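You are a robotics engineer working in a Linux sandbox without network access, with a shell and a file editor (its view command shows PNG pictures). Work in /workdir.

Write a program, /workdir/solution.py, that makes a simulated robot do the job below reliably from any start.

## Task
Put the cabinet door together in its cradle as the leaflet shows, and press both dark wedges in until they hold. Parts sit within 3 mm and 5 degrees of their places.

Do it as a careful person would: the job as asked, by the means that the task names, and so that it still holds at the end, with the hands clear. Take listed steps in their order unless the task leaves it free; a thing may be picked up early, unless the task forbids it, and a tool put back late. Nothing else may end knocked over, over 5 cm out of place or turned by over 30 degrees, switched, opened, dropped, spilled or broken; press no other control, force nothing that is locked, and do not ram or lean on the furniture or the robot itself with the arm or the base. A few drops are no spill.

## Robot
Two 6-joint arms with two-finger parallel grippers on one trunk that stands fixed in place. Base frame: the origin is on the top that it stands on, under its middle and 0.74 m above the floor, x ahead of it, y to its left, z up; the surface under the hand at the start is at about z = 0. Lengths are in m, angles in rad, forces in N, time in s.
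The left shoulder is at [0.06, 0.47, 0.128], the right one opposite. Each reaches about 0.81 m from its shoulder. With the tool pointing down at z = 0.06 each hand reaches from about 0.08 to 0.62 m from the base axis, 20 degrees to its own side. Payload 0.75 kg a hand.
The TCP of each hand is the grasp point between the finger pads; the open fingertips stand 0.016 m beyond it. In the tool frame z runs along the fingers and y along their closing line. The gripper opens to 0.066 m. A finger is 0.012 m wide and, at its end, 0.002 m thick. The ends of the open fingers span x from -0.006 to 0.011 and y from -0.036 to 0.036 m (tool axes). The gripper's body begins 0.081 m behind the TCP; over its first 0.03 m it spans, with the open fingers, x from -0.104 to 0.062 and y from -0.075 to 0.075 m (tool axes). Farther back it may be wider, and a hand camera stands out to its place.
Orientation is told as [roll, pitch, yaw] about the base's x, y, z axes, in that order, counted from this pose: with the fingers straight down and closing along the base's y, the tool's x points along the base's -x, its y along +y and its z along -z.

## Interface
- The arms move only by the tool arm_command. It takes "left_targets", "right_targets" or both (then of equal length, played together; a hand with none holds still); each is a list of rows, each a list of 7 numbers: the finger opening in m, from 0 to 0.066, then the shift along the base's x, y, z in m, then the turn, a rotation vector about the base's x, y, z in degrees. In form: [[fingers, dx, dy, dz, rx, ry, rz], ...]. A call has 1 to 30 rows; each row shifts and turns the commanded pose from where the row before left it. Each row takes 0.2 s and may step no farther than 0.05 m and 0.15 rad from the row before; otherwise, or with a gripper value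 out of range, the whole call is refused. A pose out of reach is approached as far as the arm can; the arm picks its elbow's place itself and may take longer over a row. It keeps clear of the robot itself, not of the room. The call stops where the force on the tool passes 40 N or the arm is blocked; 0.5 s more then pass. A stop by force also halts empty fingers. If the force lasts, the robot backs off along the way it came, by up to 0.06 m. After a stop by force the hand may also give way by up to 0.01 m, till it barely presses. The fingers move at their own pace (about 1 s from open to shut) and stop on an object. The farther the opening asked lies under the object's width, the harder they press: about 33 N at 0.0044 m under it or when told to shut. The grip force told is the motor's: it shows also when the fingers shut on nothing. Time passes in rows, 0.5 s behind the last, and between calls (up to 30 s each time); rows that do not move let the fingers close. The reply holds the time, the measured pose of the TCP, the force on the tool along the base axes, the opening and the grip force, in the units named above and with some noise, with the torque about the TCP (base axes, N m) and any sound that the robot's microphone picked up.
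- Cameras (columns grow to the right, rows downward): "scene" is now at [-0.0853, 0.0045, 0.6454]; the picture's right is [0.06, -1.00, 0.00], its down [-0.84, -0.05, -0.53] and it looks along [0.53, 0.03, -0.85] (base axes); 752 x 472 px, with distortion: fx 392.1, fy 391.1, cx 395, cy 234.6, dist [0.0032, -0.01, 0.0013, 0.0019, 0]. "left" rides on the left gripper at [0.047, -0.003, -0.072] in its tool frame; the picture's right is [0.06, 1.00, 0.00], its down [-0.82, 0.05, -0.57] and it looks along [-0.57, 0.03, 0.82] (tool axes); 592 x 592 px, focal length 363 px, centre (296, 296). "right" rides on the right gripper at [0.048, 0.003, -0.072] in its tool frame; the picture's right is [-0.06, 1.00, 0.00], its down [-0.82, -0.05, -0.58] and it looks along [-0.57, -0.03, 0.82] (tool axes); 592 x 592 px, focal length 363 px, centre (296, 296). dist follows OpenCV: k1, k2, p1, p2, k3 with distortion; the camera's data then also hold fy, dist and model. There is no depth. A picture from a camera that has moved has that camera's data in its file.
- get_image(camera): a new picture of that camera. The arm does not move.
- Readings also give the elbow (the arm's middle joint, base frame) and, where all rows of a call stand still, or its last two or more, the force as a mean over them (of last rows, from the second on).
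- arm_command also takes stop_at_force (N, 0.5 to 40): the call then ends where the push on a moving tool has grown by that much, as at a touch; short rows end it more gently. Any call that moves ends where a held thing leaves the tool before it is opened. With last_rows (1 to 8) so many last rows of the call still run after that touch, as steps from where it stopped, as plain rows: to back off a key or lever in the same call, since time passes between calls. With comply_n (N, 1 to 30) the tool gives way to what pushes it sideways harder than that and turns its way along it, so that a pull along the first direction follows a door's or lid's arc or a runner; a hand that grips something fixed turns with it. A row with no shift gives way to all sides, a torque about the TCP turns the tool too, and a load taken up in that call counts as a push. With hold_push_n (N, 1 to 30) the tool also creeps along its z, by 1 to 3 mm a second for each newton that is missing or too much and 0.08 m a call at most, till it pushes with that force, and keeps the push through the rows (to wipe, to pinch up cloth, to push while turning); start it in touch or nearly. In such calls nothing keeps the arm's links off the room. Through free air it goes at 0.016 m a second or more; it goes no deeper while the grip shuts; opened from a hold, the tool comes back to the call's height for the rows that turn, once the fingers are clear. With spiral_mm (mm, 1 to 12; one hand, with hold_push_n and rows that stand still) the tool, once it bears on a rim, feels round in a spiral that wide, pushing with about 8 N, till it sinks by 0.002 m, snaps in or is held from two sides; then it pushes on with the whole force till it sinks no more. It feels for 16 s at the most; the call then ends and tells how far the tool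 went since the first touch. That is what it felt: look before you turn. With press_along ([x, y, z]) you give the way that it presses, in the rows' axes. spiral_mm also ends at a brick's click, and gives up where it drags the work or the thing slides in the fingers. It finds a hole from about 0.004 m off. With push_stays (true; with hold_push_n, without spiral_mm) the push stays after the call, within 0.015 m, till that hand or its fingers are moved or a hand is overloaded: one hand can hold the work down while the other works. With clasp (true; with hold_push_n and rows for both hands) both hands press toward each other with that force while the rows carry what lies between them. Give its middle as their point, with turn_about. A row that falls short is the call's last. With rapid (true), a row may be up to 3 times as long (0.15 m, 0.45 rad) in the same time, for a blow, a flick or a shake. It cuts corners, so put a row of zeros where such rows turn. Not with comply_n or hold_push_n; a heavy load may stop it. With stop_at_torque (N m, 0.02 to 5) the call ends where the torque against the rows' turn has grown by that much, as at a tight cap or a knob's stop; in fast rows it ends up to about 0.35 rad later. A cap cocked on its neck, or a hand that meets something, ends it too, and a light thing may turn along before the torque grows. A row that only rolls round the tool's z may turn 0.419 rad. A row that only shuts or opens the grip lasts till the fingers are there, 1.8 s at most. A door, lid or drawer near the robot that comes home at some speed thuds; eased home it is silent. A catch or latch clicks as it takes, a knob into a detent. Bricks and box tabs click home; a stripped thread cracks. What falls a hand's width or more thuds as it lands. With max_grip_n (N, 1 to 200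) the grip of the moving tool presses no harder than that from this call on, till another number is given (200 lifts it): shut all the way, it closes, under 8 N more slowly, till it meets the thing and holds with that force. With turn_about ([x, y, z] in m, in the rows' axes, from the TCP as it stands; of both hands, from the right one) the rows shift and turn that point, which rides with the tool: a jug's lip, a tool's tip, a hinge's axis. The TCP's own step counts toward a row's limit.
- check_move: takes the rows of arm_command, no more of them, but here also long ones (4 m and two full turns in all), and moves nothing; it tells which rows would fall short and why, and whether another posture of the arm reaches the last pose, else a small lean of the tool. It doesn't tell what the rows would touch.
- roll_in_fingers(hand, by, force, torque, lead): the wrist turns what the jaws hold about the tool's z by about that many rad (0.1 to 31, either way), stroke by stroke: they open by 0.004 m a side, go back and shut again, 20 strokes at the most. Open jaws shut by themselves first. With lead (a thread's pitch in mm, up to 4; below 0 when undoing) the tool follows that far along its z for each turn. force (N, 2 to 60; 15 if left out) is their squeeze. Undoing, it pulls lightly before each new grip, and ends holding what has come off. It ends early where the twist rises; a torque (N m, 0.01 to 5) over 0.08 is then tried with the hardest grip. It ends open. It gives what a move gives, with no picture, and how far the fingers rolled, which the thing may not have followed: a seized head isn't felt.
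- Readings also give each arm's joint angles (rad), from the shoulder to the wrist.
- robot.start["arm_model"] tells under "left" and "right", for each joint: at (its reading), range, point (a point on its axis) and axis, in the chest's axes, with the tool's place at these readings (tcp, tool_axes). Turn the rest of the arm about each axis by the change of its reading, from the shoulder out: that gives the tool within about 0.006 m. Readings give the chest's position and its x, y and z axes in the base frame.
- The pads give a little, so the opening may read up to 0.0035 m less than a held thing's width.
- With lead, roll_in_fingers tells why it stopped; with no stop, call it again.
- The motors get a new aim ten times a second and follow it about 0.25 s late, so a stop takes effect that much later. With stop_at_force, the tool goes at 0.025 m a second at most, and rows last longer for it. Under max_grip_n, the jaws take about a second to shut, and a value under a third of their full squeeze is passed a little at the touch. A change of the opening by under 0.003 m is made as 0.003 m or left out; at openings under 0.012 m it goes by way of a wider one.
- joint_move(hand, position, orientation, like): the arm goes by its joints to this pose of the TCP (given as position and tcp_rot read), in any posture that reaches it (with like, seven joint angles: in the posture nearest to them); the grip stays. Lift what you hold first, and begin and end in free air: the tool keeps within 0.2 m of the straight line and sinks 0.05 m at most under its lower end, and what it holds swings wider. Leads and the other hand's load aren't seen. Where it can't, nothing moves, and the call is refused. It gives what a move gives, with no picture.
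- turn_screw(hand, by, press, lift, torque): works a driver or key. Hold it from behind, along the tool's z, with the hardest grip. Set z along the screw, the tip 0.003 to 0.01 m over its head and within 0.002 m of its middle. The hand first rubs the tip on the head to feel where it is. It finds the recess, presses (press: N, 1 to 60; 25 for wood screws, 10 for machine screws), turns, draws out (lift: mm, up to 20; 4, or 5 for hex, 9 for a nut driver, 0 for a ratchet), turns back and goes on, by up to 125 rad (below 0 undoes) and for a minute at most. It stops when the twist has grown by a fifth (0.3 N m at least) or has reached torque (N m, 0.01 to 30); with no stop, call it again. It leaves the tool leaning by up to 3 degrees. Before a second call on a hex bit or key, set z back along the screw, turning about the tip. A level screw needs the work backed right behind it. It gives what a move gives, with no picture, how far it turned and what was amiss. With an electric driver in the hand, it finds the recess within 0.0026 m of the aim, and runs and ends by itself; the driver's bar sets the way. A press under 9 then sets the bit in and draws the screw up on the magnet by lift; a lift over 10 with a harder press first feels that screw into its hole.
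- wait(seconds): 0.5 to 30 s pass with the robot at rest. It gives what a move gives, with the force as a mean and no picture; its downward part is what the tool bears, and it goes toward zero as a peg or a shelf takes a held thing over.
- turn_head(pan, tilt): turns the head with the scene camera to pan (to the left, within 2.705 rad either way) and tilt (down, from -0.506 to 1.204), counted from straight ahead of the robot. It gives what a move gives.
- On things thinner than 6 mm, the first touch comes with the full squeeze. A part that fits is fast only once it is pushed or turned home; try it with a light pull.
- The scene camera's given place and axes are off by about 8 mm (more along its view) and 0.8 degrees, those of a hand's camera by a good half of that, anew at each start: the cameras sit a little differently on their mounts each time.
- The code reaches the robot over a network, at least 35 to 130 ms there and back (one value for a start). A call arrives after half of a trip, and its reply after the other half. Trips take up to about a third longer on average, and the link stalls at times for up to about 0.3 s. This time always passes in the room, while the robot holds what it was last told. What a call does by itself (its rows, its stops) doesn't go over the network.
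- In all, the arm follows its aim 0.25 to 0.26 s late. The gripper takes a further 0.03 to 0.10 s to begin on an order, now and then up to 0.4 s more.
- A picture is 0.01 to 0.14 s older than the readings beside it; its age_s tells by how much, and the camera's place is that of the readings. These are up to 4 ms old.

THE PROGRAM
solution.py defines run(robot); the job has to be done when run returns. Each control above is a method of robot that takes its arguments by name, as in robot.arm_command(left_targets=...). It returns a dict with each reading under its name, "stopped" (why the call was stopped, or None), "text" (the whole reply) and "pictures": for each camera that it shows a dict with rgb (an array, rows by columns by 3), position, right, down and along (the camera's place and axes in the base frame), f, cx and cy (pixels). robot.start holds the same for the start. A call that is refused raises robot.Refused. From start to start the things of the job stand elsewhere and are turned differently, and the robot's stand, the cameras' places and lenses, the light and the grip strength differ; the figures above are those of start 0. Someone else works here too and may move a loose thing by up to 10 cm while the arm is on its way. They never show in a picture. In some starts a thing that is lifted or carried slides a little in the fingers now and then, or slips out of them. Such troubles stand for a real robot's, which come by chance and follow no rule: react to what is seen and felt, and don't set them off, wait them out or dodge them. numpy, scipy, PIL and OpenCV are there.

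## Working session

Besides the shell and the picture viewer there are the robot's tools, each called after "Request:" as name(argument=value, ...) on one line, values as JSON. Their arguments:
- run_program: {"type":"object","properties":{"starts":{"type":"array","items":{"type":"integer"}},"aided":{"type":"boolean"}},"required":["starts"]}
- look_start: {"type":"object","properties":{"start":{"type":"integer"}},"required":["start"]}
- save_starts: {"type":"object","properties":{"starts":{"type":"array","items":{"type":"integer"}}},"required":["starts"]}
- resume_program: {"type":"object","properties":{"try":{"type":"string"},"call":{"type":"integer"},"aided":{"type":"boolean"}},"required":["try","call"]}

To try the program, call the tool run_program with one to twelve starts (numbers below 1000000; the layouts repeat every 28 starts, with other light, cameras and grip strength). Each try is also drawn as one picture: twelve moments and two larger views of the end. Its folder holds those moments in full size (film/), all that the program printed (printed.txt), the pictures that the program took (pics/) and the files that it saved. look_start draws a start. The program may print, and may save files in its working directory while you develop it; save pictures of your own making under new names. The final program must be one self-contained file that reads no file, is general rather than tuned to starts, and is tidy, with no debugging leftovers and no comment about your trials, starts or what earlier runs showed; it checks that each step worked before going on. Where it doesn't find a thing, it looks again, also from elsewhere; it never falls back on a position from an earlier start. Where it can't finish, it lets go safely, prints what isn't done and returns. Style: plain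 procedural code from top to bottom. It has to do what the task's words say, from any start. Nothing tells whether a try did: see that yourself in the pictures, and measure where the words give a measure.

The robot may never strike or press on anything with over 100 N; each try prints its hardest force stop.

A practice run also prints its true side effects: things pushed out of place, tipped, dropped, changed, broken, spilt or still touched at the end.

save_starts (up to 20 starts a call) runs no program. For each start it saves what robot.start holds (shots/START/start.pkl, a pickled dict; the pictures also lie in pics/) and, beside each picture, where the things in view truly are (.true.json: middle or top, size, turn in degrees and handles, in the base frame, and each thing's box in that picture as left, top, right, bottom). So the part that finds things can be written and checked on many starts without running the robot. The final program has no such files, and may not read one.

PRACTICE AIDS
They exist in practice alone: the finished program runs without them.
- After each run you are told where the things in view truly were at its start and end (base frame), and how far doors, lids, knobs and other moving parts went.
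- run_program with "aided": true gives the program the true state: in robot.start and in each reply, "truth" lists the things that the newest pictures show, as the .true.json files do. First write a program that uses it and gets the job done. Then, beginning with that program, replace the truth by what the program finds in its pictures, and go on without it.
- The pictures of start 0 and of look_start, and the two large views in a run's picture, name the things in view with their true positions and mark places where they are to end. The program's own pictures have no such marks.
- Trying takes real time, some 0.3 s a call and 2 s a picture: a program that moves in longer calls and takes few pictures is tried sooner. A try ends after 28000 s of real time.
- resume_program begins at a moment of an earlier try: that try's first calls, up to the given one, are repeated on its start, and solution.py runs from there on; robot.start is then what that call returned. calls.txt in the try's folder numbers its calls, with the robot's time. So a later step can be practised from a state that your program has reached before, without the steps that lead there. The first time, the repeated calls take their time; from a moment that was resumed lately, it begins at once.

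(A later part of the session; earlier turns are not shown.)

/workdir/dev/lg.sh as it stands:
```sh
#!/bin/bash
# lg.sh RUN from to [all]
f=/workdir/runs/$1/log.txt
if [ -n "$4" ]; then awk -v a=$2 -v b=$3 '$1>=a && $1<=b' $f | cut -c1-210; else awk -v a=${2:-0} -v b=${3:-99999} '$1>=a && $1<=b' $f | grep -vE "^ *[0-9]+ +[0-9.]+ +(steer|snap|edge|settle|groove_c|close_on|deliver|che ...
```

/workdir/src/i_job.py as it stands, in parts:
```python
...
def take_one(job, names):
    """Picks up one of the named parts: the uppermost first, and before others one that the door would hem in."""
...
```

Request:
run_program(starts=[113,114,117,118,119,120,121,123,124,125,126,128])

```text
start 113: the program ran to its end; ended at 3970 s after 2293 calls; force stops 0; side effects: door rail2 on the floor; picture: runs/023_start113/film.png
truly, at the start (base frame, m): upper stile middle [0.483, -0.077, 0.023], turned 104.0 degrees; end rail middle [0.159, 0.121, 0.01], turned 34.0 degrees; middle rail middle [0.33, 0.458, 0.01], turned 66.0 degrees; end rail middle [0.477, 0.244, 0.01], turned 161.0 degrees; raised panel middle [0.334, -0.3, 0.074], turned -90.0 degrees; raised panel middle [0.398, -0.3, 0.074], turned -90.0 degrees; dark wedge middle [0.25, -0.258, 0.028], turned -90.0 degrees; dark wedge middle [0.25, -0.302, 0.028], turned -90.0 degrees; lower stile middle [0.315, 0.03, 0.035], turned -90.0 degrees; door leaflet middle [0.675, 0.024, 0.133], turned -85.0 degrees
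truly, at the end (base frame, m): upper stile middle [0.483, -0.077, 0.023], turned 104.0 degrees; end rail middle [0.315, -0.12, 0.117], turned 90.0 degrees; middle rail middle [0.33, 0.458, 0.01], turned 66.0 degrees; raised panel middle [0.334, -0.3, 0.074], turned -90.0 degrees; raised panel middle [0.398, -0.3, 0.074], turned -90.0 degrees; dark wedge middle [0.25, -0.258, 0.028], turned -90.0 degrees; dark wedge middle [0.25, -0.302, 0.028], turned -90.0 degrees
Trouble: test drop.
Trouble: the rail can't be found.
Trouble: the rail can't be found.
Trouble: the rail can't be found.
Trouble: the rail can't be found.
Trouble: the rail can't be found.
Trouble: the rail can't be found.
Trouble: the rail can't be found.
Trouble: the rail can't be found.
Trouble: the rail can't be found.
Trouble: the rail can't be found.
Trouble: the rail can't be found.
Trouble: the rail can't be found.
Trouble: the rail can't be found.
Trouble: the rail can't be found.
Trouble: the rail can't be found.
Trouble: the rail can't be found.
Trouble: the rail can't be found.
Trouble: the rail can't be found.
Trouble: the rail can't be found.
stop: the rail can't be found
calls 2288 clock 3970 real 5221 cpu 1071

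start 114: the program ran to its end; ended at 1444 s after 1219 calls; force stops 1, the hardest at 53 N; side effects: none; picture: runs/023_start114/film.png
truly, at the start (base frame, m): upper stile middle [0.195, -0.024, 0.023], turned 69.0 degrees; end rail middle [0.4, 0.162, 0.01], turned 160.0 degrees; middle rail middle [0.472, 0.24, 0.01], turned 9.0 degrees; end rail middle [0.16, 0.282, 0.01], turned 57.0 degrees; raised panel middle [0.334, -0.3, 0.074], turned -90.0 degrees; raised panel middle [0.398, -0.3, 0.074], turned -90.0 degrees; dark wedge middle [0.25, -0.258, 0.028], turned -90.0 degrees; dark wedge middle [0.25, -0.302, 0.028], turned -90.0 degrees; lower stile middle [0.315, 0.03, 0.035], turned -90.0 degrees; door leaflet middle [0.664, -0.02, 0.133], turned -85.0 degrees
truly, at the end (base frame, m): upper stile middle [0.315, 0.03, 0.2], turned -90.0 degrees; end rail middle [0.315, 0.18, 0.117], turned -90.0 degrees; middle rail middle [0.315, 0.03, 0.117], turned 90.0 degrees; end rail middle [0.315, -0.12, 0.117], turned 90.0 degrees; raised panel middle [0.315, 0.104, 0.116], turned -90.0 degrees; raised panel middle [0.315, -0.046, 0.116], turned 90.0 degrees; dark wedge middle [0.315, -0.139, 0.216], turned 89.0 degrees; dark wedge middle [0.315, 0.199, 0.216], turned -90.0 degrees
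Trouble: test drop.
Trouble: test drop.
Trouble: the wedge is not where it was.
Trouble: a move was stopped: stopped in row 7 (right hand): the force on the tool passed its limit at 53 N (the readings are from after the stop); the commanded pose is now the measured one.
Trouble: the wedge is not where it was.
The door is together and both wedges hold.
calls 1212 clock 1444 real 2521 cpu 265

start 117: the program ran to its end; ended at 1826 s after 1484 calls; force stops 0; side effects: none; picture: runs/023_start117/film.png
truly, at the start (base frame, m): upper stile middle [0.487, -0.116, 0.023], turned 99.0 degrees; end rail middle [0.503, 0.244, 0.01], turned -54.0 degrees; middle rail middle [0.462, 0.276, 0.01], turned -50.0 degrees; end rail middle [0.493, 0.083, 0.01], turned -152.0 degrees; raised panel middle [0.334, -0.3, 0.074], turned -90.0 degrees; raised panel middle [0.398, -0.3, 0.074], turned -90.0 degrees; dark wedge middle [0.25, -0.258, 0.028], turned -90.0 degrees; dark wedge middle [0.25, -0.302, 0.028], turned -90.0 degrees; lower stile middle [0.315, 0.03, 0.035], turned -90.0 degrees; door leaflet middle [0.673, 0.06, 0.133], turned -97.0 degrees
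truly, at the end (base frame, m): upper stile middle [0.315, 0.03, 0.2], turned 90.0 degrees; end rail middle [0.315, 0.18, 0.117], turned -90.0 degrees; middle rail middle [0.315, 0.03, 0.117], turned 90.0 degrees; end rail middle [0.315, -0.12, 0.117], turned 90.0 degrees; raised panel middle [0.315, -0.045, 0.116], turned -90.0 degrees; raised panel middle [0.315, 0.105, 0.116], turned 90.0 degrees; dark wedge middle [0.315, 0.2, 0.216], turned 87.0 degrees; dark wedge middle [0.296, -0.229, 0.004], turned 161.0 degrees
Trouble: test drop.
Trouble: test drop.
Trouble: the wedge is not where it was.
Trouble: the wedge lies where the fingers can't take it.
Trouble: the wedge lies where the fingers can't take it.
Trouble: the wedge lies where the fingers can't take it.
Trouble: the wedge lies where the fingers can't take it.
Trouble: the wedge lies where the fingers can't take it.
Trouble: the wedge lies where the fingers can't take it.
Trouble: the wedge lies where the fingers can't take it.
Trouble: the wedge lies where the fingers can't take it.
Trouble: the wedge lies where the fingers can't take it.
Trouble: the wedge lies where the fingers can't take it.
Trouble: the wedge lies where the fingers can't take it.
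Trouble: the wedge lies where the fingers can't take it.
Trouble: the wedge lies where the fingers can't take it.
Trouble: the wedge lies where the fingers can't take it.
Trouble: the wedge lies where the fingers can't take it.
Trouble: the wedge lies where the fingers can't take it.
Trouble: the wedge lies where the fingers can't take it.
stop: the wedge lies where the fingers can't take it
calls 1475 clock 1826 real 2800 cpu 337

start 118: the program ran to its end; ended at 1805 s after 1415 calls; force stops 4, the hardest at 43 N; side effects: none; picture: runs/023_start118/film.png
truly, at the start (base frame, m): upper stile middle [0.164, -0.016, 0.023], turned -86.0 degrees; end rail middle [0.446, 0.212, 0.01], turned 148.0 degrees; middle rail middle [0.279, 0.386, 0.01], turned 71.0 degrees; end rail middle [0.419, 0.056, 0.01], turned -50.0 degrees; raised panel middle [0.284, -0.35, 0.074], turned -90.0 degrees; raised panel middle [0.348, -0.35, 0.074], turned -90.0 degrees; dark wedge middle [0.2, -0.308, 0.028], turned -90.0 degrees; dark wedge middle [0.2, -0.352, 0.028], turned -90.0 degrees; lower stile middle [0.265, -0.02, 0.035], turned -90.0 degrees; door leaflet middle [0.645, -0.035, 0.133], turned -90.0 degrees
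truly, at the end (base frame, m): upper stile middle [0.265, -0.02, 0.2], turned -90.0 degrees; end rail middle [0.265, -0.17, 0.117], turned 90.0 degrees; middle rail middle [0.265, -0.02, 0.117], turned 90.0 degrees; end rail middle [0.265, 0.13, 0.117], turned -90.0 degrees; raised panel middle [0.265, 0.055, 0.116], turned 90.0 degrees; raised panel middle [0.265, -0.095, 0.116], turned -90.0 degrees; dark wedge middle [0.265, -0.189, 0.216], turned 92.0 degrees; dark wedge middle [0.255, -0.283, 0.004], turned 4.0 degrees; lower stile middle [0.265, -0.02, 0.035], turned -90.0 degrees
Trouble: the rail has shifted.
Trouble: test drop.
Trouble: test drop.
Trouble: a move was stopped: stopped in row 9 (right hand): the force on the tool passed its limit at 42 N (the readings are from after the stop); the commanded pose is now the measured one.
Trouble: the wedge is not where it was.
Trouble: a move was stopped: stopped in row 9 (right hand): the force on the tool passed its limit at 41 N (the readings are from after the stop); the commanded pose is now the measured one.
Trouble: the wedge is not where it was.
Trouble: the wedge lies where the fingers can't take it.
Trouble: the wedge lies where the fingers can't take it.
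Trouble: a move was stopped: stopped in row 9 (right hand): the force on the tool passed its limit at 41 N (the readings are from after the stop); the commanded pose is now the measured one.
Trouble: the wedge is not where it was.
Trouble: the wedge lies where the fingers can't take it.
Trouble: the wedge lies where the fingers can't take it.
Trouble: the wedge lies where the fingers can't take it.
Trouble: the wedge lies where the fingers can't take it.
Trouble: the wedge lies where the fingers can't take it.
Trouble: the wedge lies where the fingers can't take it.
Trouble: a move was stopped: stopped in row 8 (right hand): the force on the tool passed its limit at 43 N (the readings are from after the stop); the commanded pose is now the measured one.
Trouble: the wedge is not where it was.
Trouble: the wedge lies where the fingers can't take it.
stop: the wedge is not where it was
calls 1411 clock 1805 real 2900 cpu 367

start 119: the program ran to its end; ended at 1049 s after 779 calls; force stops 0; side effects: none; picture: runs/023_start119/film.png
truly, at the start (base frame, m): upper stile middle [0.088, 0.009, 0.023], turned -85.0 degrees; end rail middle [0.444, 0.182, 0.01], turned -65.0 degrees; middle rail middle [0.253, 0.361, 0.01], turned -83.0 degrees; end rail middle [0.336, 0.23, 0.01], turned 89.0 degrees; raised panel middle [0.234, -0.35, 0.074], turned -90.0 degrees; raised panel middle [0.298, -0.35, 0.074], turned -90.0 degrees; dark wedge middle [0.15, -0.308, 0.028], turned -90.0 degrees; dark wedge middle [0.15, -0.352, 0.028], turned -90.0 degrees; lower stile middle [0.215, -0.02, 0.035], turned -90.0 degrees; door leaflet middle [0.527, -0.146, 0.133], turned -73.0 degrees
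truly, at the end (base frame, m): upper stile middle [0.215, -0.02, 0.2], turned -90.0 degrees; end rail middle [0.215, -0.17, 0.117], turned 90.0 degrees; middle rail middle [0.215, -0.02, 0.117], turned 90.0 degrees; end rail middle [0.215, 0.131, 0.117], turned -90.0 degrees; raised panel middle [0.215, -0.095, 0.116], turned 90.0 degrees; raised panel middle [0.215, 0.054, 0.116], turned -90.0 degrees; dark wedge middle [0.189, -0.323, 0.004], turned -135.0 degrees; dark wedge middle [0.18, -0.392, 0.004], turned 98.0 degrees
Trouble: test drop.
Trouble: test drop.
Trouble: the wedge lies where the fingers can't take it.
Trouble: the wedge lies where the fingers can't take it.
Trouble: the wedge lies where the fingers can't take it.
Trouble: the wedge lies where the fingers can't take it.
Trouble: the wedge lies where the fingers can't take it.
Trouble: the wedge lies where the fingers can't take it.
Trouble: the wedge lies where the fingers can't take it.
Trouble: the wedge lies where the fingers can't take it.
Trouble: the wedge lies where the fingers can't take it.
Trouble: the wedge lies where the fingers can't take it.
Trouble: the wedge lies where the fingers can't take it.
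Trouble: the wedge lies where the fingers can't take it.
Trouble: the wedge lies where the fingers can't take it.
Trouble: the wedge lies where the fingers can't take it.
Trouble: the wedge lies where the fingers can't take it.
Trouble: the wedge lies where the fingers can't take it.
Trouble: the wedge lies where the fingers can't take it.
Trouble: the wedge lies where the fingers can't take it.
stop: the wedge lies where the fingers can't take it
calls 775 clock 1049 real 1988 cpu 285

start 120: the program ran to its end; ended at 1253 s after 1139 calls; force stops 0; side effects: none; picture: runs/023_start120/film.png
truly, at the start (base frame, m): upper stile middle [0.375, -0.099, 0.023], turned -103.0 degrees; end rail middle [0.039, 0.219, 0.01], turned 125.0 degrees; middle rail middle [0.394, 0.434, 0.01], turned 105.0 degrees; end rail middle [0.401, 0.211, 0.01], turned -148.0 degrees; raised panel middle [0.234, -0.3, 0.074], turned -90.0 degrees; raised panel middle [0.298, -0.3, 0.074], turned -90.0 degrees; dark wedge middle [0.15, -0.258, 0.028], turned -90.0 degrees; dark wedge middle [0.15, -0.302, 0.028], turned -90.0 degrees; lower stile middle [0.215, 0.03, 0.035], turned -90.0 degrees; door leaflet middle [0.586, 0.042, 0.133], turned -90.0 degrees
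truly, at the end (base frame, m): upper stile middle [0.215, 0.03, 0.2], turned 90.0 degrees; end rail middle [0.215, 0.181, 0.117], turned -90.0 degrees; middle rail middle [0.215, 0.031, 0.117], turned -90.0 degrees; end rail middle [0.215, -0.119, 0.117], turned 90.0 degrees; raised panel middle [0.215, -0.044, 0.116], turned -90.0 degrees; raised panel middle [0.215, 0.105, 0.116], turned 90.0 degrees; dark wedge middle [0.215, -0.139, 0.216], turned 90.0 degrees; dark wedge middle [0.215, 0.199, 0.216], turned 91.0 degrees
Trouble: test drop.
Trouble: the fingers did not get hold of the rail.
Trouble: the fingers did not get hold of the rail.
Trouble: the fingers did not get hold of the rail.
Trouble: the upper stile has shifted.
Trouble: test drop.
The door is together and both wedges hold.
calls 1128 clock 1253 real 2071 cpu 187

start 121: the program ran to its end; ended at 1173 s after 1015 calls; force stops 0; side effects: none; picture: runs/023_start121/film.png
truly, at the start (base frame, m): upper stile middle [0.172, 0.078, 0.023], turned -117.0 degrees; end rail middle [0.569, 0.335, 0.01], turned 67.0 degrees; middle rail middle [0.427, 0.043, 0.023], turned -105.0 degrees; end rail middle [0.467, 0.208, 0.01], turned 29.0 degrees; raised panel middle [0.334, -0.3, 0.074], turned -90.0 degrees; raised panel middle [0.398, -0.3, 0.074], turned -90.0 degrees; dark wedge middle [0.25, -0.258, 0.028], turned -90.0 degrees; dark wedge middle [0.25, -0.302, 0.028], turned -90.0 degrees; lower stile middle [0.315, 0.03, 0.035], turned -90.0 degrees; door leaflet middle [0.568, -0.107, 0.133], turned -87.0 degrees
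truly, at the end (base frame, m): upper stile middle [0.315, 0.03, 0.2], turned 90.0 degrees; end rail middle [0.315, -0.12, 0.117], turned 90.0 degrees; middle rail middle [0.315, 0.03, 0.117], turned 90.0 degrees; end rail middle [0.315, 0.18, 0.117], turned -90.0 degrees; raised panel middle [0.315, 0.105, 0.116], turned 90.0 degrees; raised panel middle [0.315, -0.045, 0.116], turned 90.0 degrees; dark wedge middle [0.315, 0.199, 0.216], turned -90.0 degrees; dark wedge middle [0.315, -0.139, 0.216], turned -91.0 degrees
Trouble: test drop.
Trouble: the panel is not where it was.
Trouble: test drop.
The door is together and both wedges hold.
calls 1007 clock 1173 real 2018 cpu 147

start 123: the program ran to its end; ended at 1480 s after 1262 calls; force stops 4, the hardest at 59 N; side effects: door wedge1 on the floor; picture: runs/023_start123/film.png
truly, at the start (base frame, m): upper stile middle [0.174, 0.004, 0.023], turned 103.0 degrees; end rail middle [0.479, 0.112, 0.01], turned -89.0 degrees; middle rail middle [0.558, 0.389, 0.01], turned 25.0 degrees; end rail middle [0.475, 0.397, 0.01], turned 177.0 degrees; raised panel middle [0.334, -0.3, 0.074], turned -90.0 degrees; raised panel middle [0.398, -0.3, 0.074], turned -90.0 degrees; dark wedge middle [0.25, -0.258, 0.028], turned -90.0 degrees; dark wedge middle [0.25, -0.302, 0.028], turned -90.0 degrees; lower stile middle [0.315, 0.03, 0.035], turned -90.0 degrees; door leaflet middle [0.686, 0.035, 0.133], turned -90.0 degrees
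truly, at the end (base frame, m): upper stile middle [0.315, 0.03, 0.2], turned -90.0 degrees; end rail middle [0.315, -0.12, 0.117], turned 90.0 degrees; middle rail middle [0.315, 0.03, 0.117], turned -90.0 degrees; end rail middle [0.315, 0.18, 0.117], turned -90.0 degrees; raised panel middle [0.315, -0.045, 0.116], turned -90.0 degrees; raised panel middle [0.315, 0.105, 0.116], turned -90.0 degrees; dark wedge middle [0.315, 0.199, 0.216], turned 90.0 degrees; lower stile middle [0.315, 0.03, 0.035], turned -90.0 degrees
Trouble: test drop.
Trouble: test drop.
Trouble: the upper stile can't be made out in the hand.
Trouble: the upper stile can't be made out in the hand.
Trouble: the upper stile can't be made out in the hand.
Trouble: a move was stopped: stopped (right hand): the force on the tool passed its limit at 59 N (the readings are from after the stop); the commanded pose is now the measured one.
Trouble: a move was stopped: stopped (right hand): the force on the tool passed its limit at 55 N (the readings are from after the stop); the commanded pose is now the measured one.
Trouble: a move was stopped: stopped (right hand): the force on the tool passed its limit at 47 N (the readings are from after the stop); the commanded pose is now the measured one.
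Trouble: a move was stopped: stopped (right hand): the force on the tool passed its limit at 40 N (the readings are from after the stop); the commanded pose is now the measured one.
Trouble: the upper stile is not where it was.
Trouble: the wedge is not where it was.
Trouble: the fingers did not get hold of the wedge.
Trouble: the fingers did not get hold of the wedge.
Trouble: the fingers did not get hold of the wedge.
Trouble: the fingers did not get hold of the wedge.
Trouble: the fingers did not get hold of the wedge.
Trouble: the fingers did not get hold of the wedge.
Trouble: the fingers did not get hold of the wedge.
Trouble: the wedge has shifted.
Trouble: the wedge is not where it was.
stop: the wedge has shifted
calls 1248 clock 1479 real 2435 cpu 263

start 124: the program ran to its end; ended at 1508 s after 1227 calls; force stops 0; side effects: none; picture: runs/023_start124/film.png
truly, at the start (base frame, m): upper stile middle [0.235, -0.039, 0.023], turned -90.0 degrees; end rail middle [0.165, 0.043, 0.01], turned -167.0 degrees; middle rail middle [0.09, 0.159, 0.01], turned -47.0 degrees; end rail middle [0.377, 0.126, 0.023], turned -86.0 degrees; raised panel middle [0.334, -0.35, 0.074], turned -90.0 degrees; raised panel middle [0.398, -0.35, 0.074], turned -90.0 degrees; dark wedge middle [0.25, -0.308, 0.028], turned -90.0 degrees; dark wedge middle [0.25, -0.352, 0.028], turned -90.0 degrees; lower stile middle [0.315, -0.02, 0.035], turned -90.0 degrees; door leaflet middle [0.633, -0.106, 0.133], turned -104.0 degrees
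truly, at the end (base frame, m): upper stile middle [0.315, -0.02, 0.2], turned -90.0 degrees; end rail middle [0.315, 0.13, 0.117], turned -90.0 degrees; middle rail middle [0.315, -0.02, 0.117], turned -90.0 degrees; end rail middle [0.315, -0.17, 0.117], turned 90.0 degrees; raised panel middle [0.314, -0.096, 0.116], turned -90.0 degrees; raised panel middle [0.315, 0.054, 0.116], turned -90.0 degrees; dark wedge middle [0.334, -0.255, 0.005], turned -20.0 degrees; dark wedge middle [0.315, 0.149, 0.216], turned 90.0 degrees
Trouble: test drop.
Trouble: the fingers did not get hold of the wedge.
Trouble: the fingers did not get hold of the wedge.
Trouble: the fingers did not get hold of the wedge.
Trouble: test drop.
Trouble: the fingers did not get hold of the wedge.
Trouble: the wedge has shifted.
Trouble: the fingers did not get hold of the wedge.
Trouble: the wedge is not where it was.
Trouble: the wedge is not where it was.
Trouble: the wedge is not where it was.
Trouble: the wedge lies where the fingers can't take it.
Trouble: the wedge lies where the fingers can't take it.
Trouble: the wedge lies where the fingers can't take it.
Trouble: the wedge lies where the fingers can't take it.
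Trouble: the wedge lies where the fingers can't take it.
Trouble: the wedge lies where the fingers can't take it.
Trouble: the wedge lies where the fingers can't take it.
Trouble: the wedge lies where the fingers can't take it.
Trouble: the wedge lies where the fingers can't take it.
stop: the wedge lies where the fingers can't take it
calls 1212 clock 1508 real 2683 cpu 455

start 125: the program ran to its end; ended at 1377 s after 1129 calls; force stops 2, the hardest at 42 N; side effects: none; picture: runs/023_start125/film.png
truly, at the start (base frame, m): upper stile middle [0.134, 0.068, 0.023], turned -76.0 degrees; end rail middle [0.424, 0.068, 0.01], turned 28.0 degrees; middle rail middle [0.49, 0.321, 0.01], turned 137.0 degrees; end rail middle [0.334, 0.459, 0.01], turned -112.0 degrees; raised panel middle [0.334, -0.3, 0.074], turned -90.0 degrees; raised panel middle [0.398, -0.3, 0.074], turned -90.0 degrees; dark wedge middle [0.25, -0.258, 0.028], turned -90.0 degrees; dark wedge middle [0.25, -0.302, 0.028], turned -90.0 degrees; lower stile middle [0.315, 0.03, 0.035], turned -90.0 degrees; door leaflet middle [0.67, 0.167, 0.133], turned -83.0 degrees
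truly, at the end (base frame, m): upper stile middle [0.315, 0.031, 0.2], turned -90.0 degrees; end rail middle [0.315, 0.181, 0.117], turned -90.0 degrees; middle rail middle [0.315, 0.03, 0.117], turned 90.0 degrees; end rail middle [0.315, -0.119, 0.117], turned 90.0 degrees; raised panel middle [0.315, -0.044, 0.116], turned -90.0 degrees; raised panel middle [0.315, 0.105, 0.116], turned -90.0 degrees; dark wedge middle [0.315, -0.139, 0.216], turned 90.0 degrees; dark wedge middle [0.315, 0.2, 0.216], turned -90.0 degrees
Trouble: test drop.
Trouble: a move was stopped: stopped in row 3 (right hand): the force on the tool passed its limit at 42 N (the readings are from after the stop); the commanded pose is now the measured one.
Trouble: a move was stopped: stopped in row 3 (right hand): the force on the tool passed its limit at 40 N (the readings are from after the stop); the commanded pose is now the measured one.
Trouble: test drop.
The door is together and both wedges hold.
calls 1118 clock 1377 real 2203 cpu 182

start 126: the program ran to its end; ended at 1041 s after 913 calls; force stops 0; side effects: none; picture: runs/023_start126/film.png
truly, at the start (base frame, m): upper stile middle [0.207, -0.11, 0.023], turned -79.0 degrees; end rail middle [0.517, 0.147, 0.01], turned -95.0 degrees; middle rail middle [0.224, 0.3, 0.01], turned -89.0 degrees; end rail middle [0.402, 0.004, 0.01], turned -15.0 degrees; raised panel middle [0.334, -0.4, 0.074], turned -90.0 degrees; raised panel middle [0.398, -0.4, 0.074], turned -90.0 degrees; dark wedge middle [0.25, -0.358, 0.028], turned -90.0 degrees; dark wedge middle [0.25, -0.402, 0.028], turned -90.0 degrees; lower stile middle [0.315, -0.07, 0.035], turned -90.0 degrees; door leaflet middle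 [0.61, -0.177, 0.133], turned -73.0 degrees
truly, at the end (base frame, m): upper stile middle [0.315, -0.07, 0.2], turned 90.0 degrees; end rail middle [0.315, 0.08, 0.117], turned -90.0 degrees; middle rail middle [0.315, -0.07, 0.117], turned 90.0 degrees; end rail middle [0.315, -0.22, 0.117], turned 90.0 degrees; raised panel middle [0.315, -0.145, 0.116], turned -90.0 degrees; raised panel middle [0.315, 0.005, 0.116], turned 90.0 degrees; dark wedge middle [0.315, -0.239, 0.216], turned 90.0 degrees; dark wedge middle [0.315, 0.099, 0.216], turned 89.0 degrees
Trouble: test drop.
Trouble: test drop.
The door is together and both wedges hold.
calls 906 clock 1041 real 1768 cpu 139

start 128: the program ran to its end; ended at 1072 s after 995 calls; force stops 0; side effects: none; picture: runs/023_start128/film.png
truly, at the start (base frame, m): upper stile middle [0.198, -0.001, 0.023], turned 99.0 degrees; end rail middle [0.544, 0.323, 0.01], turned -11.0 degrees; middle rail middle [0.345, 0.402, 0.01], turned -71.0 degrees; end rail middle [0.624, 0.498, 0.01], turned 63.0 degrees; raised panel middle [0.334, -0.3, 0.074], turned -90.0 degrees; raised panel middle [0.398, -0.3, 0.074], turned -90.0 degrees; dark wedge middle [0.25, -0.258, 0.028], turned -90.0 degrees; dark wedge middle [0.25, -0.302, 0.028], turned -90.0 degrees; lower stile middle [0.315, 0.03, 0.035], turned -90.0 degrees; door leaflet middle [0.645, -0.047, 0.133], turned -92.0 degrees
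truly, at the end (base frame, m): upper stile middle [0.315, 0.03, 0.2], turned 90.0 degrees; end rail middle [0.315, -0.12, 0.117], turned 90.0 degrees; middle rail middle [0.315, 0.03, 0.117], turned -90.0 degrees; end rail middle [0.315, 0.18, 0.117], turned -90.0 degrees; raised panel middle [0.315, -0.045, 0.116], turned -90.0 degrees; raised panel middle [0.315, 0.105, 0.116], turned 90.0 degrees; dark wedge middle [0.315, 0.199, 0.216], turned -89.0 degrees; dark wedge middle [0.315, -0.139, 0.216], turned 91.0 degrees
Trouble: test drop.
Trouble: test drop.
The door is together and both wedges hold.
calls 987 clock 1072 real 1869 cpu 143
```

```bash
cd /workdir; for s in 117 118 119; do echo == $s; n=$(grep -n "TEST DROP" runs/023_start$s/log.txt | tail -1 | sed -E 's/^[0-9]+: *([0-9]+).*/\1/'); grep PLAN runs/023_start$s/log.txt | cut -c1-200; dev/lg.sh 023_start$s $((n-3)) $((n+130)) | grep -vE "recall|-> None|-> False|find $" | sed -E 's/ moved \[[^]]*\]//; s/seat \[.*//' | cut -c1-130 | head -24; done
```

```text
== 117
   0    0.0  PLAN {np.str_('wedge 2'): 5.244196440182888, np.str_('rail 3'): 4.7220144909929775}
815 refit wedge 2 0 814:s0.00 w0.00 n0 [ 262.46 -305.76   74.1 ]
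815 put wedge 2 right 
816 TEST DROP
817 TROUBLE test drop
832 find wedge
832 -> score 1.12 s0.81 w0.50 n54 [ 300.33 -260.28    3.96]
834 take_one ['wedge 2']
844 refit wedge 2 1 840:s0.95 w0.61 n77 
844 drag wedge 2
848 feel_down 
856 -> [ 301.12 -261.6     7.51]
875 find wedge
875 -> score 1.07 s0.79 w0.45 n58 [ 301.32 -261.12    4.16]
877 take_one ['wedge 2']
885 refit wedge 2 1 882:s0.92 w0.60 n83 
885 drag wedge 2
888 feel_down 
897 -> [ 301.97 -260.5     7.6 ]
917 find wedge
917 -> score 1.01 s0.72 w0.46 n79 [ 301.29 -260.91    3.72]
919 take_one ['wedge 2']
928 refit wedge 2 1 924:s0.88 w0.51 n57 
928 drag wedge 2
931 feel_down 
== 118
   0    0.0  PLAN {np.str_('wedge 2'): 6.773457784087798, np.str_('panel 1'): 8.053810661371827}
716 refit wedge 2 0 715:s0.00 w0.00 n0 [ 204.86 -341.9    69.86]
716 put wedge 2 right 
718 TEST DROP
719 TEXT heard: thud
719 TROUBLE test drop
736 find wedge
736 -> score 0.97 s0.79 w0.44 n35 [ 255.11 -310.39    3.73]
738 take_one ['wedge 2']
749 refit wedge 2 1 743:s0.84 w0.48 n98 
749 drag wedge 2
753 feel_down 
761 -> [ 257.21 -310.88    7.3 ]
783 -> loose
785 take_one ['wedge 2']
785 drag wedge 2
790 feel_down 
798 -> [ 248.94 -273.48    6.52]
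818 find wedge
818 -> score 0.99 s0.80 w0.49 n77 [ 255.31 -293.58    6.41]
820 take_one ['wedge 2']
831 refit wedge 2 1 826:s0.78 w0.54 n82 
831 drag wedge 2
836 feel_down 
844 -> [ 256.75 -297.53    7.36]
== 119
   0    0.0  PLAN {np.str_('wedge 2'): 3.2919888086734703, np.str_('wedge 1'): 2.214879318881579}
692 refit wedge 2 0 691:s0.00 w0.00 n0 [ 142.13 -341.46   71.  ]
692 put wedge 2 right 
694 TEST DROP
695 TROUBLE test drop
712 find wedge
712 -> score 1.09 s0.18 w0.15 n25 [ 660.44 -487.7    25.72]
718 find wedge
718 -> score 1.08 s0.87 w0.49 n58 [ 172.44 -380.93    2.81]
720 take_one ['wedge 1', 'wedge 2']
729 refit wedge 1 1 725:s0.81 w0.55 n101 
737 refit wedge 2 1 733:s0.89 w0.54 n63 
737 drag wedge 1
737 TROUBLE the wedge lies where the fingers can't take it
741 take_one ['wedge 1', 'wedge 2']
741 drag wedge 1
741 TROUBLE the wedge lies where the fingers can't take it
743 take_one ['wedge 1', 'wedge 2']
743 drag wedge 1
743 TROUBLE the wedge lies where the fingers can't take it
745 take_one ['wedge 1', 'wedge 2']
745 drag wedge 1
745 TROUBLE the wedge lies where the fingers can't take it
747 take_one ['wedge 1', 'wedge 2']
747 drag wedge 1
```

View /workdir/runs/023_start119/film.png

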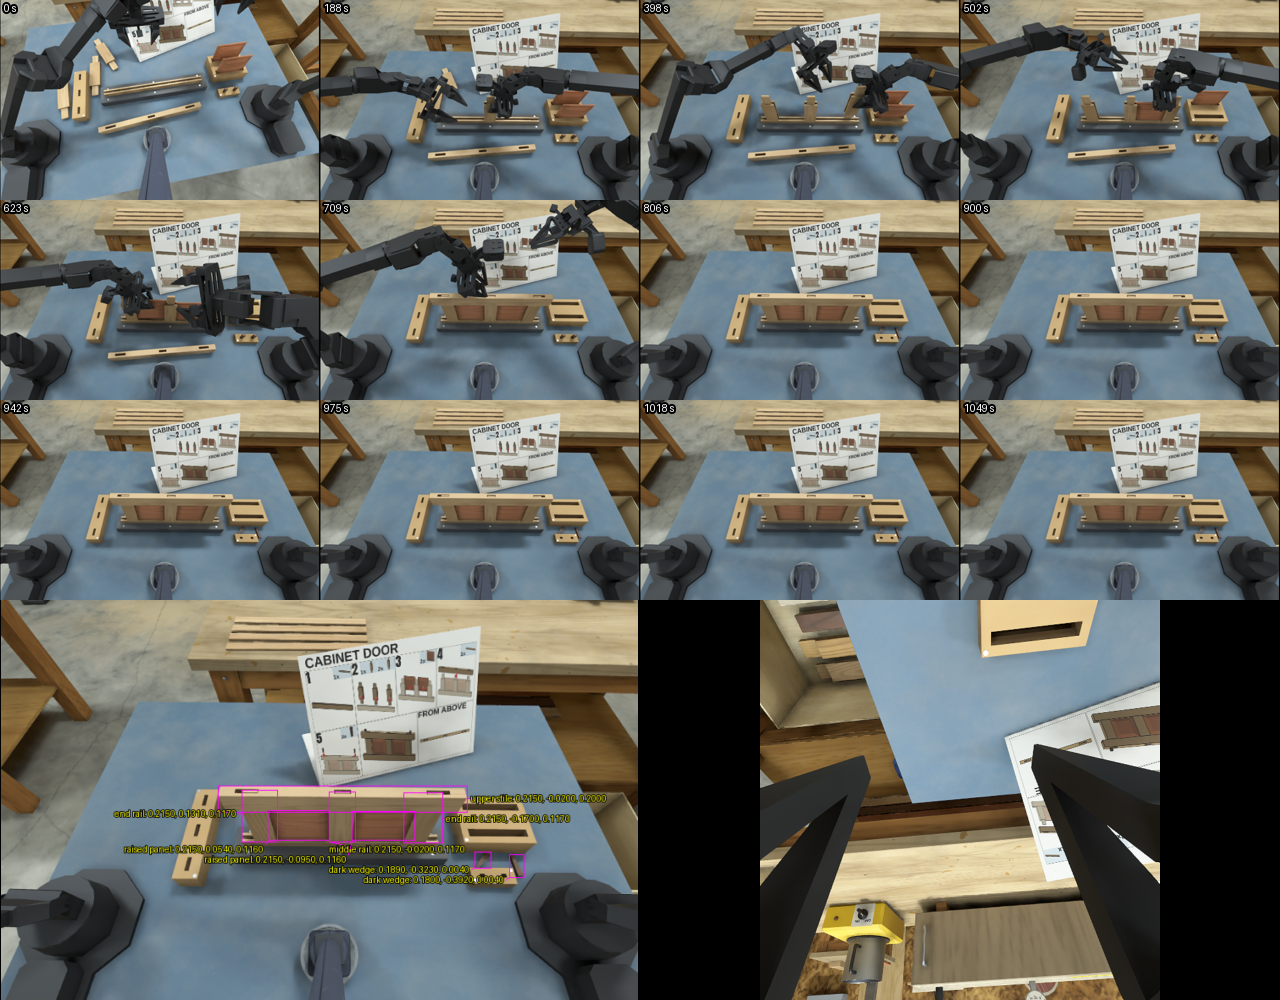

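```bash
cd /workdir; cat > dev/lc.sh <<'EOF'
#!/bin/bash
# lc.sh RUN from to : very compact log
/workdir/dev/lg.sh $1 $2 $3 | grep -vE "recall|-> None|-> False|find $|press|pass_rim|-> True" | sed -E 's/ moved \[[^]]*\]//; s/ +/ /g; s/refit/rf/; s/take_one.*/take/' | cut -c1-${4:-130}
EOF
chmod +x dev/lc.sh; grep -E "PLAN|TEST DROP|TROUBLE" runs/023_start124/log.txt | cut -c1-120 | head -12; n=$(grep "TEST DROP" runs/023_start124/log.txt | head -1 | awk '{print $1}'); dev/lc.sh 023_start124 $n $((n+135)) | head -40
```

```text
   0    0.0  PLAN {np.str_('wedge 1'): 7.899957283619986, np.str_('wedge 2'): 14.393674531277656}
 647  705.8    TEST DROP
 648  707.4  TROUBLE test drop
 697  768.4  TROUBLE the fingers did not get hold of the wedge
 715  789.1  TROUBLE the fingers did not get hold of the wedge
 736  813.0  TROUBLE the fingers did not get hold of the wedge
 772  855.6     TEST DROP
 773  857.3  TROUBLE test drop
 899  988.5  TROUBLE the fingers did not get hold of the wedge
 908  998.9  TROUBLE the wedge has shifted
 933 1028.1  TROUBLE the fingers did not get hold of the wedge
 947 1046.6  TROUBLE the wedge is not where it was
647 TEST DROP
648 TEXT heard: thud
648 TROUBLE test drop
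662 find wedge
662 -> score 0.85 s0.37 w0.33 n32 [ 400.39 -402.03 36.19]
668 find wedge
668 -> score 0.92 s0.65 w0.43 n137 [ 326.63 -369.17 60.28]
670 take
679 rf wedge 1 1 674:s0.66 w0.39 n115 seat [-11.0 183.6 -159.3|54.6 88.1 -93.6]
679 pick wedge 1 right cly ap[ 0.9 -0. 0.5] pin[-7 0 14] cost 3.7
685 rf wedge 1 1 684:s0.69 w0.58 n23 685:s0.58 w0.45 n47 seat [-10.9 183.7 -159.3|54.6 88.1 -93.6]
697 TROUBLE the fingers did not get hold of the wedge
701 take
701 pick wedge 1 right cly ap[0.6 0. 0.8] pin[ -6 0 -12] cost 4.4
706 rf wedge 1 1 705:s0.70 w0.57 n24 706:s0.51 w0.39 n70 seat [-10.9 183.6 -159.4|54.6 88.1 -93.7]
715 TROUBLE the fingers did not get hold of the wedge
719 take
719 pick wedge 1 right cly ap[ 0.9 -0. 0.5] pin[-7 0 14] cost 4.6
724 rf wedge 1 1 723:s0.70 w0.58 n24 724:s0.60 w0.48 n47 seat [-10.9 183.5 -159.4|54.6 88.1 -93.7]
736 TROUBLE the fingers did not get hold of the wedge
740 take
740 pick wedge 2 right clx ap[ 0. -0.1 -1. ] pin[ 0 0 14] cost 0.3
746 rf wedge 2 1 745:s0.00 w0.00 n0 746:s0.94 w0.82 n48 [ 245.27 -348.9 27.8 ]
756 -> width 0.0062
760 rf wedge 2 0 759:s0.00 w0.00 n0 [ 244.17 -349.57 73.11]
760 put wedge 2 right seat [ 309.43 -185.18 215.5 ] cost 0.0
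772 rf wedge 2 1 768:s0.80 w0.72 n22 seat [-0.3 2.0 42.2|1.3 0.3 0.1]
772 TEST DROP
773 TROUBLE test drop
```

```bash
cd /workdir; grep -E "PLAN|TEST DROP|TROUBLE" runs/023_start123/log.txt | cut -c1-100 | head -14; n=$(grep "TEST DROP" runs/023_start123/log.txt | tail -1 | awk '{print $1}'); dev/lc.sh 023_start123 $((n-10)) $((n+135)) 150 | head -50
```

```text
   0    0.0  PLAN {np.str_('upper stile'): 3.659346296288027, np.str_('rail 1'): 9.308850559901963}
  86  124.3   TEST DROP
  87  125.9  TROUBLE test drop
 632  697.0    TEST DROP
 633  698.4  TROUBLE test drop
 674  748.7  TROUBLE the upper stile can't be made out in the hand
 678  756.1  TROUBLE the upper stile can't be made out in the hand
 686  769.2  TROUBLE the upper stile can't be made out in the hand
 689  777.9  TROUBLE a move was stopped: stopped (right hand): the force on the tool passed its limi
 690  786.9  TROUBLE a move was stopped: stopped (right hand): the force on the tool passed its limi
 691  797.3  TROUBLE a move was stopped: stopped (right hand): the force on the tool passed its limi
 697  814.4  TROUBLE a move was stopped: stopped (right hand): the force on the tool passed its limi
 706  833.4  TROUBLE the upper stile is not where it was
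 975 1117.4  TROUBLE the wedge is not where it was
627 -> width 0.0196
631 rf upper stile 1 630:s0.92 w0.76 n47 631:s0.90 w0.77 n36 [166.41 7.82 79.05]
631 put upper stile left seat [308.62 33.22 199.5 ] cost 0.0
632 TEST DROP
633 TEXT heard: thud
633 TROUBLE test drop
646 find upper stile
646 -> score 1.08 s0.79 w0.62 n273 [206.74 0.65 9.87]
648 take
648 pick upper stile right clz ap[ 1. -0.3 0. ] pin[-3 24 0] cost 2.4
655 rf upper stile 1 654:s0.86 w0.67 n33 655:s0.82 w0.63 n79 seat [-101.8 -33.7 -190.5|124.0 7.3 -123.9]
665 -> width 0.0448
669 rf upper stile 1 668:s0.88 w0.61 n37 669:s0.82 w0.61 n37 seat [-104.1 -36.6 -129.2|125.6 6.5 -121.6]
674 rf upper stile -1 674:s0.32 w0.13 n41 seat [-120.9 2.1 224.0|-65.2 -41.6 30.4]
674 rf upper stile -1 674:s0.25 w0.17 n41 seat [-129.1 -6.7 219.3|-51.4 -55.3 6.5]
674 rf upper stile -1 674:s0.27 w0.19 n27 seat [-113.4 12.5 222.4|-76.7 -25.3 54.2]
674 rf upper stile -1 674:s0.13 w0.13 n74 seat [-136.0 -11.8 209.7|-35.5 -66.4 -17.5]
674 rf upper stile -1 674:s0.24 w0.13 n69 seat [-108.3 21.9 215.1|-85.6 -6.3 77.5]
674 rf upper stile -1 674:s0.20 w0.16 n53 seat [-139.8 -12.0 197.4|-17.6 -74.8 -41.2]
674 rf upper stile -1 674:s0.28 w0.14 n40 seat [-107.1 27.9 203.7|-91.4 15.5 100.1]
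674 TROUBLE the upper stile can't be made out in the hand
678 rf upper stile -1 678:s0.27 w0.11 n56 seat [-179.3 -139.4 226.3|-84.6 -14.5 55.5]
678 rf upper stile -1 678:s0.13 w0.16 n43 seat [-187.5 -148.6 230.2|-75.1 -33.3 32.3]
678 rf upper stile -1 678:s0.13 w0.11 n42 seat [-174.0 -132.0 217.2|-91.0 6.8 78.2]
678 rf upper stile -1 678:s0.40 w0.21 n39 seat [-196.7 -157.3 227.7|-62.8 -49.7 8.9]
678 rf upper stile -1 678:s0.25 w0.13 n65 seat [-173.0 -128.2 204.9|-93.6 30.7 100.0]
678 rf upper stile -1 678:s0.26 w0.16 n31 seat [-204.6 -163.4 219.5|-47.9 -63.7 -14.6]
678 rf upper stile -1 678:s0.38 w0.20 n42 seat [-176.5 -128.9 192.5|-91.7 57.2 120.5]
678 TROUBLE the upper stile can't be made out in the hand
686 rf upper stile -1 686:s0.21 w0.17 n50 seat [-169.7 45.7 219.5|-40.1 3.0 100.8]
686 rf upper stile -1 686:s0.13 w0.07 n60 seat [-169.1 34.0 224.8|-36.5 -5.8 73.3]
686 rf upper stile -1 686:s0.18 w0.11 n42 seat [-175.9 54.7 212.5|-42.4 13.2 128.3]
686 rf upper stile -1 686:s0.15 w0.08 n58 seat [-174.1 22.4 227.3|-31.8 -13.5 45.6]
686 rf upper stile -1 686:s0.17 w0.11 n38 seat [-186.1 58.7 205.7|-43.0 25.1 155.4]
686 rf upper stile -1 686:s0.21 w0.11 n40 seat [-183.6 13.7 226.2|-26.1 -20.0 17.9]
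686 rf upper stile -1 686:s0.19 w0.09 n104 seat [-197.8 56.8 200.6|36.7 -34.8 -161.6]
686 TROUBLE the upper stile can't be made out in the hand
689 STOPPED joint_move stopped (right hand): the force on the tool passed its limit at 59 N (the readings are from after the stop); the commanded pose
689 TROUBLE a move was stopped: stopped (right hand): the force on the tool passed its limit at 59 N (the readings are from after the stop); the comma
689 set_down 
690 STOPPED joint_move stopped (right hand): the force on the tool passed its limit at 55 N (the readings are from after the stop); the commanded pose
690 TROUBLE a move was stopped: stopped (right hand): the force on the tool passed its limit at 55 N (the readings are from after the stop); the comma
690 set_down 
691 STOPPED joint_move stopped (right hand): the force on the tool passed its limit at 47 N (the readings are from after the stop); the commanded pose
691 TROUBLE a move was stopped: stopped (right hand): the force on the tool passed its limit at 47 N (the readings are from after the stop); the comma
691 set_down 
697 STOPPED joint_move stopped (right hand): the force on the tool passed its limit at 40 N (the readings are from after the stop); the commanded pose
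697 TROUBLE a move was stopped: stopped (right hand): the force on the tool passed its limit at 40 N (the readings are from after the stop); the comma
697 set_down 
706 TROUBLE the upper stile is not where it was
```

```bash
cd /workdir; export OMP_NUM_THREADS=1; python dev/ov.py 023_start123 all 669 674 678 686 705 706 -raw; cp v/a.png v/b.png; python dev/ov.py 023_start124 "wedge 1" 674 679 685 -raw; python - <<'EOF'
import cv2
b=cv2.imread('/workdir/v/b.png');cv2.imwrite('/workdir/v/b.png',cv2.resize(b,None,fx=.7,fy=.7,interpolation=cv2.INTER_AREA))
a=cv2.imread('/workdir/v/a.png');cv2.imwrite('/workdir/v/a.png',cv2.resize(a,None,fx=.7,fy=.7,interpolation=cv2.INTER_AREA))
EOF
```

```text
Traceback (most recent call last):
  File "/workdir/dev/ov.py", line 15, in <module>
    v=load_view(run,n,L);job={'things':v['things']}
  File "/workdir/dev/ov.py", line 6, in load_view
    v=dict([v for v in L['views'] if v['n']==n][0])
           ~~~~~~~~~~~~~~~~~~~~~~~~~~~~~~~~~~~~^^^
IndexError: list index out of range
```

View /workdir/v/b.png

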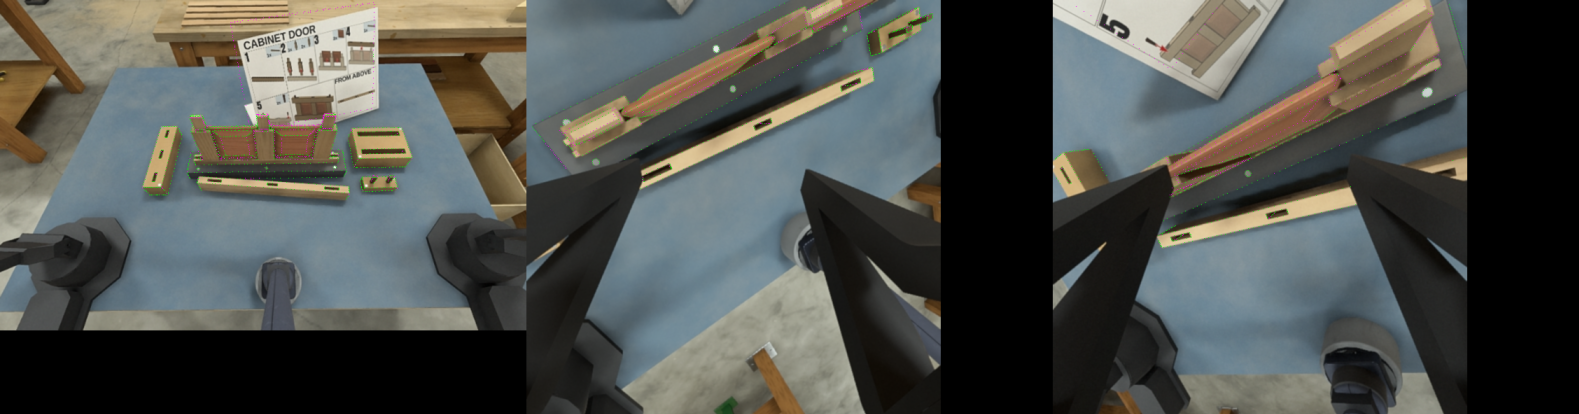

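View /workdir/v/a.png

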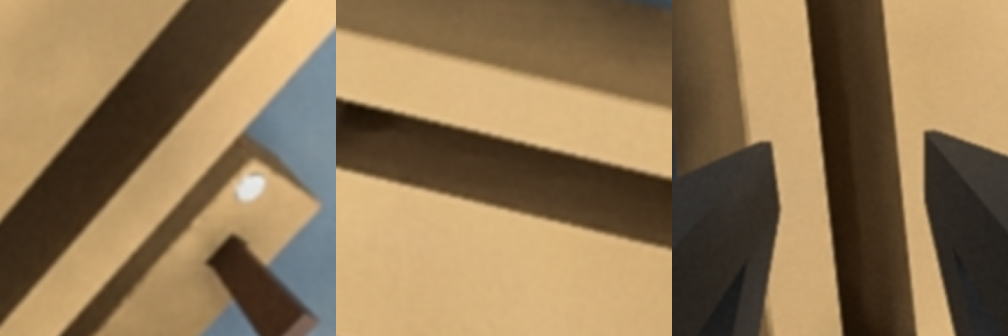

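```bash
cd /workdir; export OMP_NUM_THREADS=1; python dev/ov.py 023_start123 all 669 674 678 686 -raw; python - <<'EOF'
import cv2
b=cv2.imread('/workdir/v/a.png');cv2.imwrite('/workdir/v/b.png',cv2.resize(b,None,fx=.6,fy=.6,interpolation=cv2.INTER_AREA))
EOF
```

```text
(no output)
```

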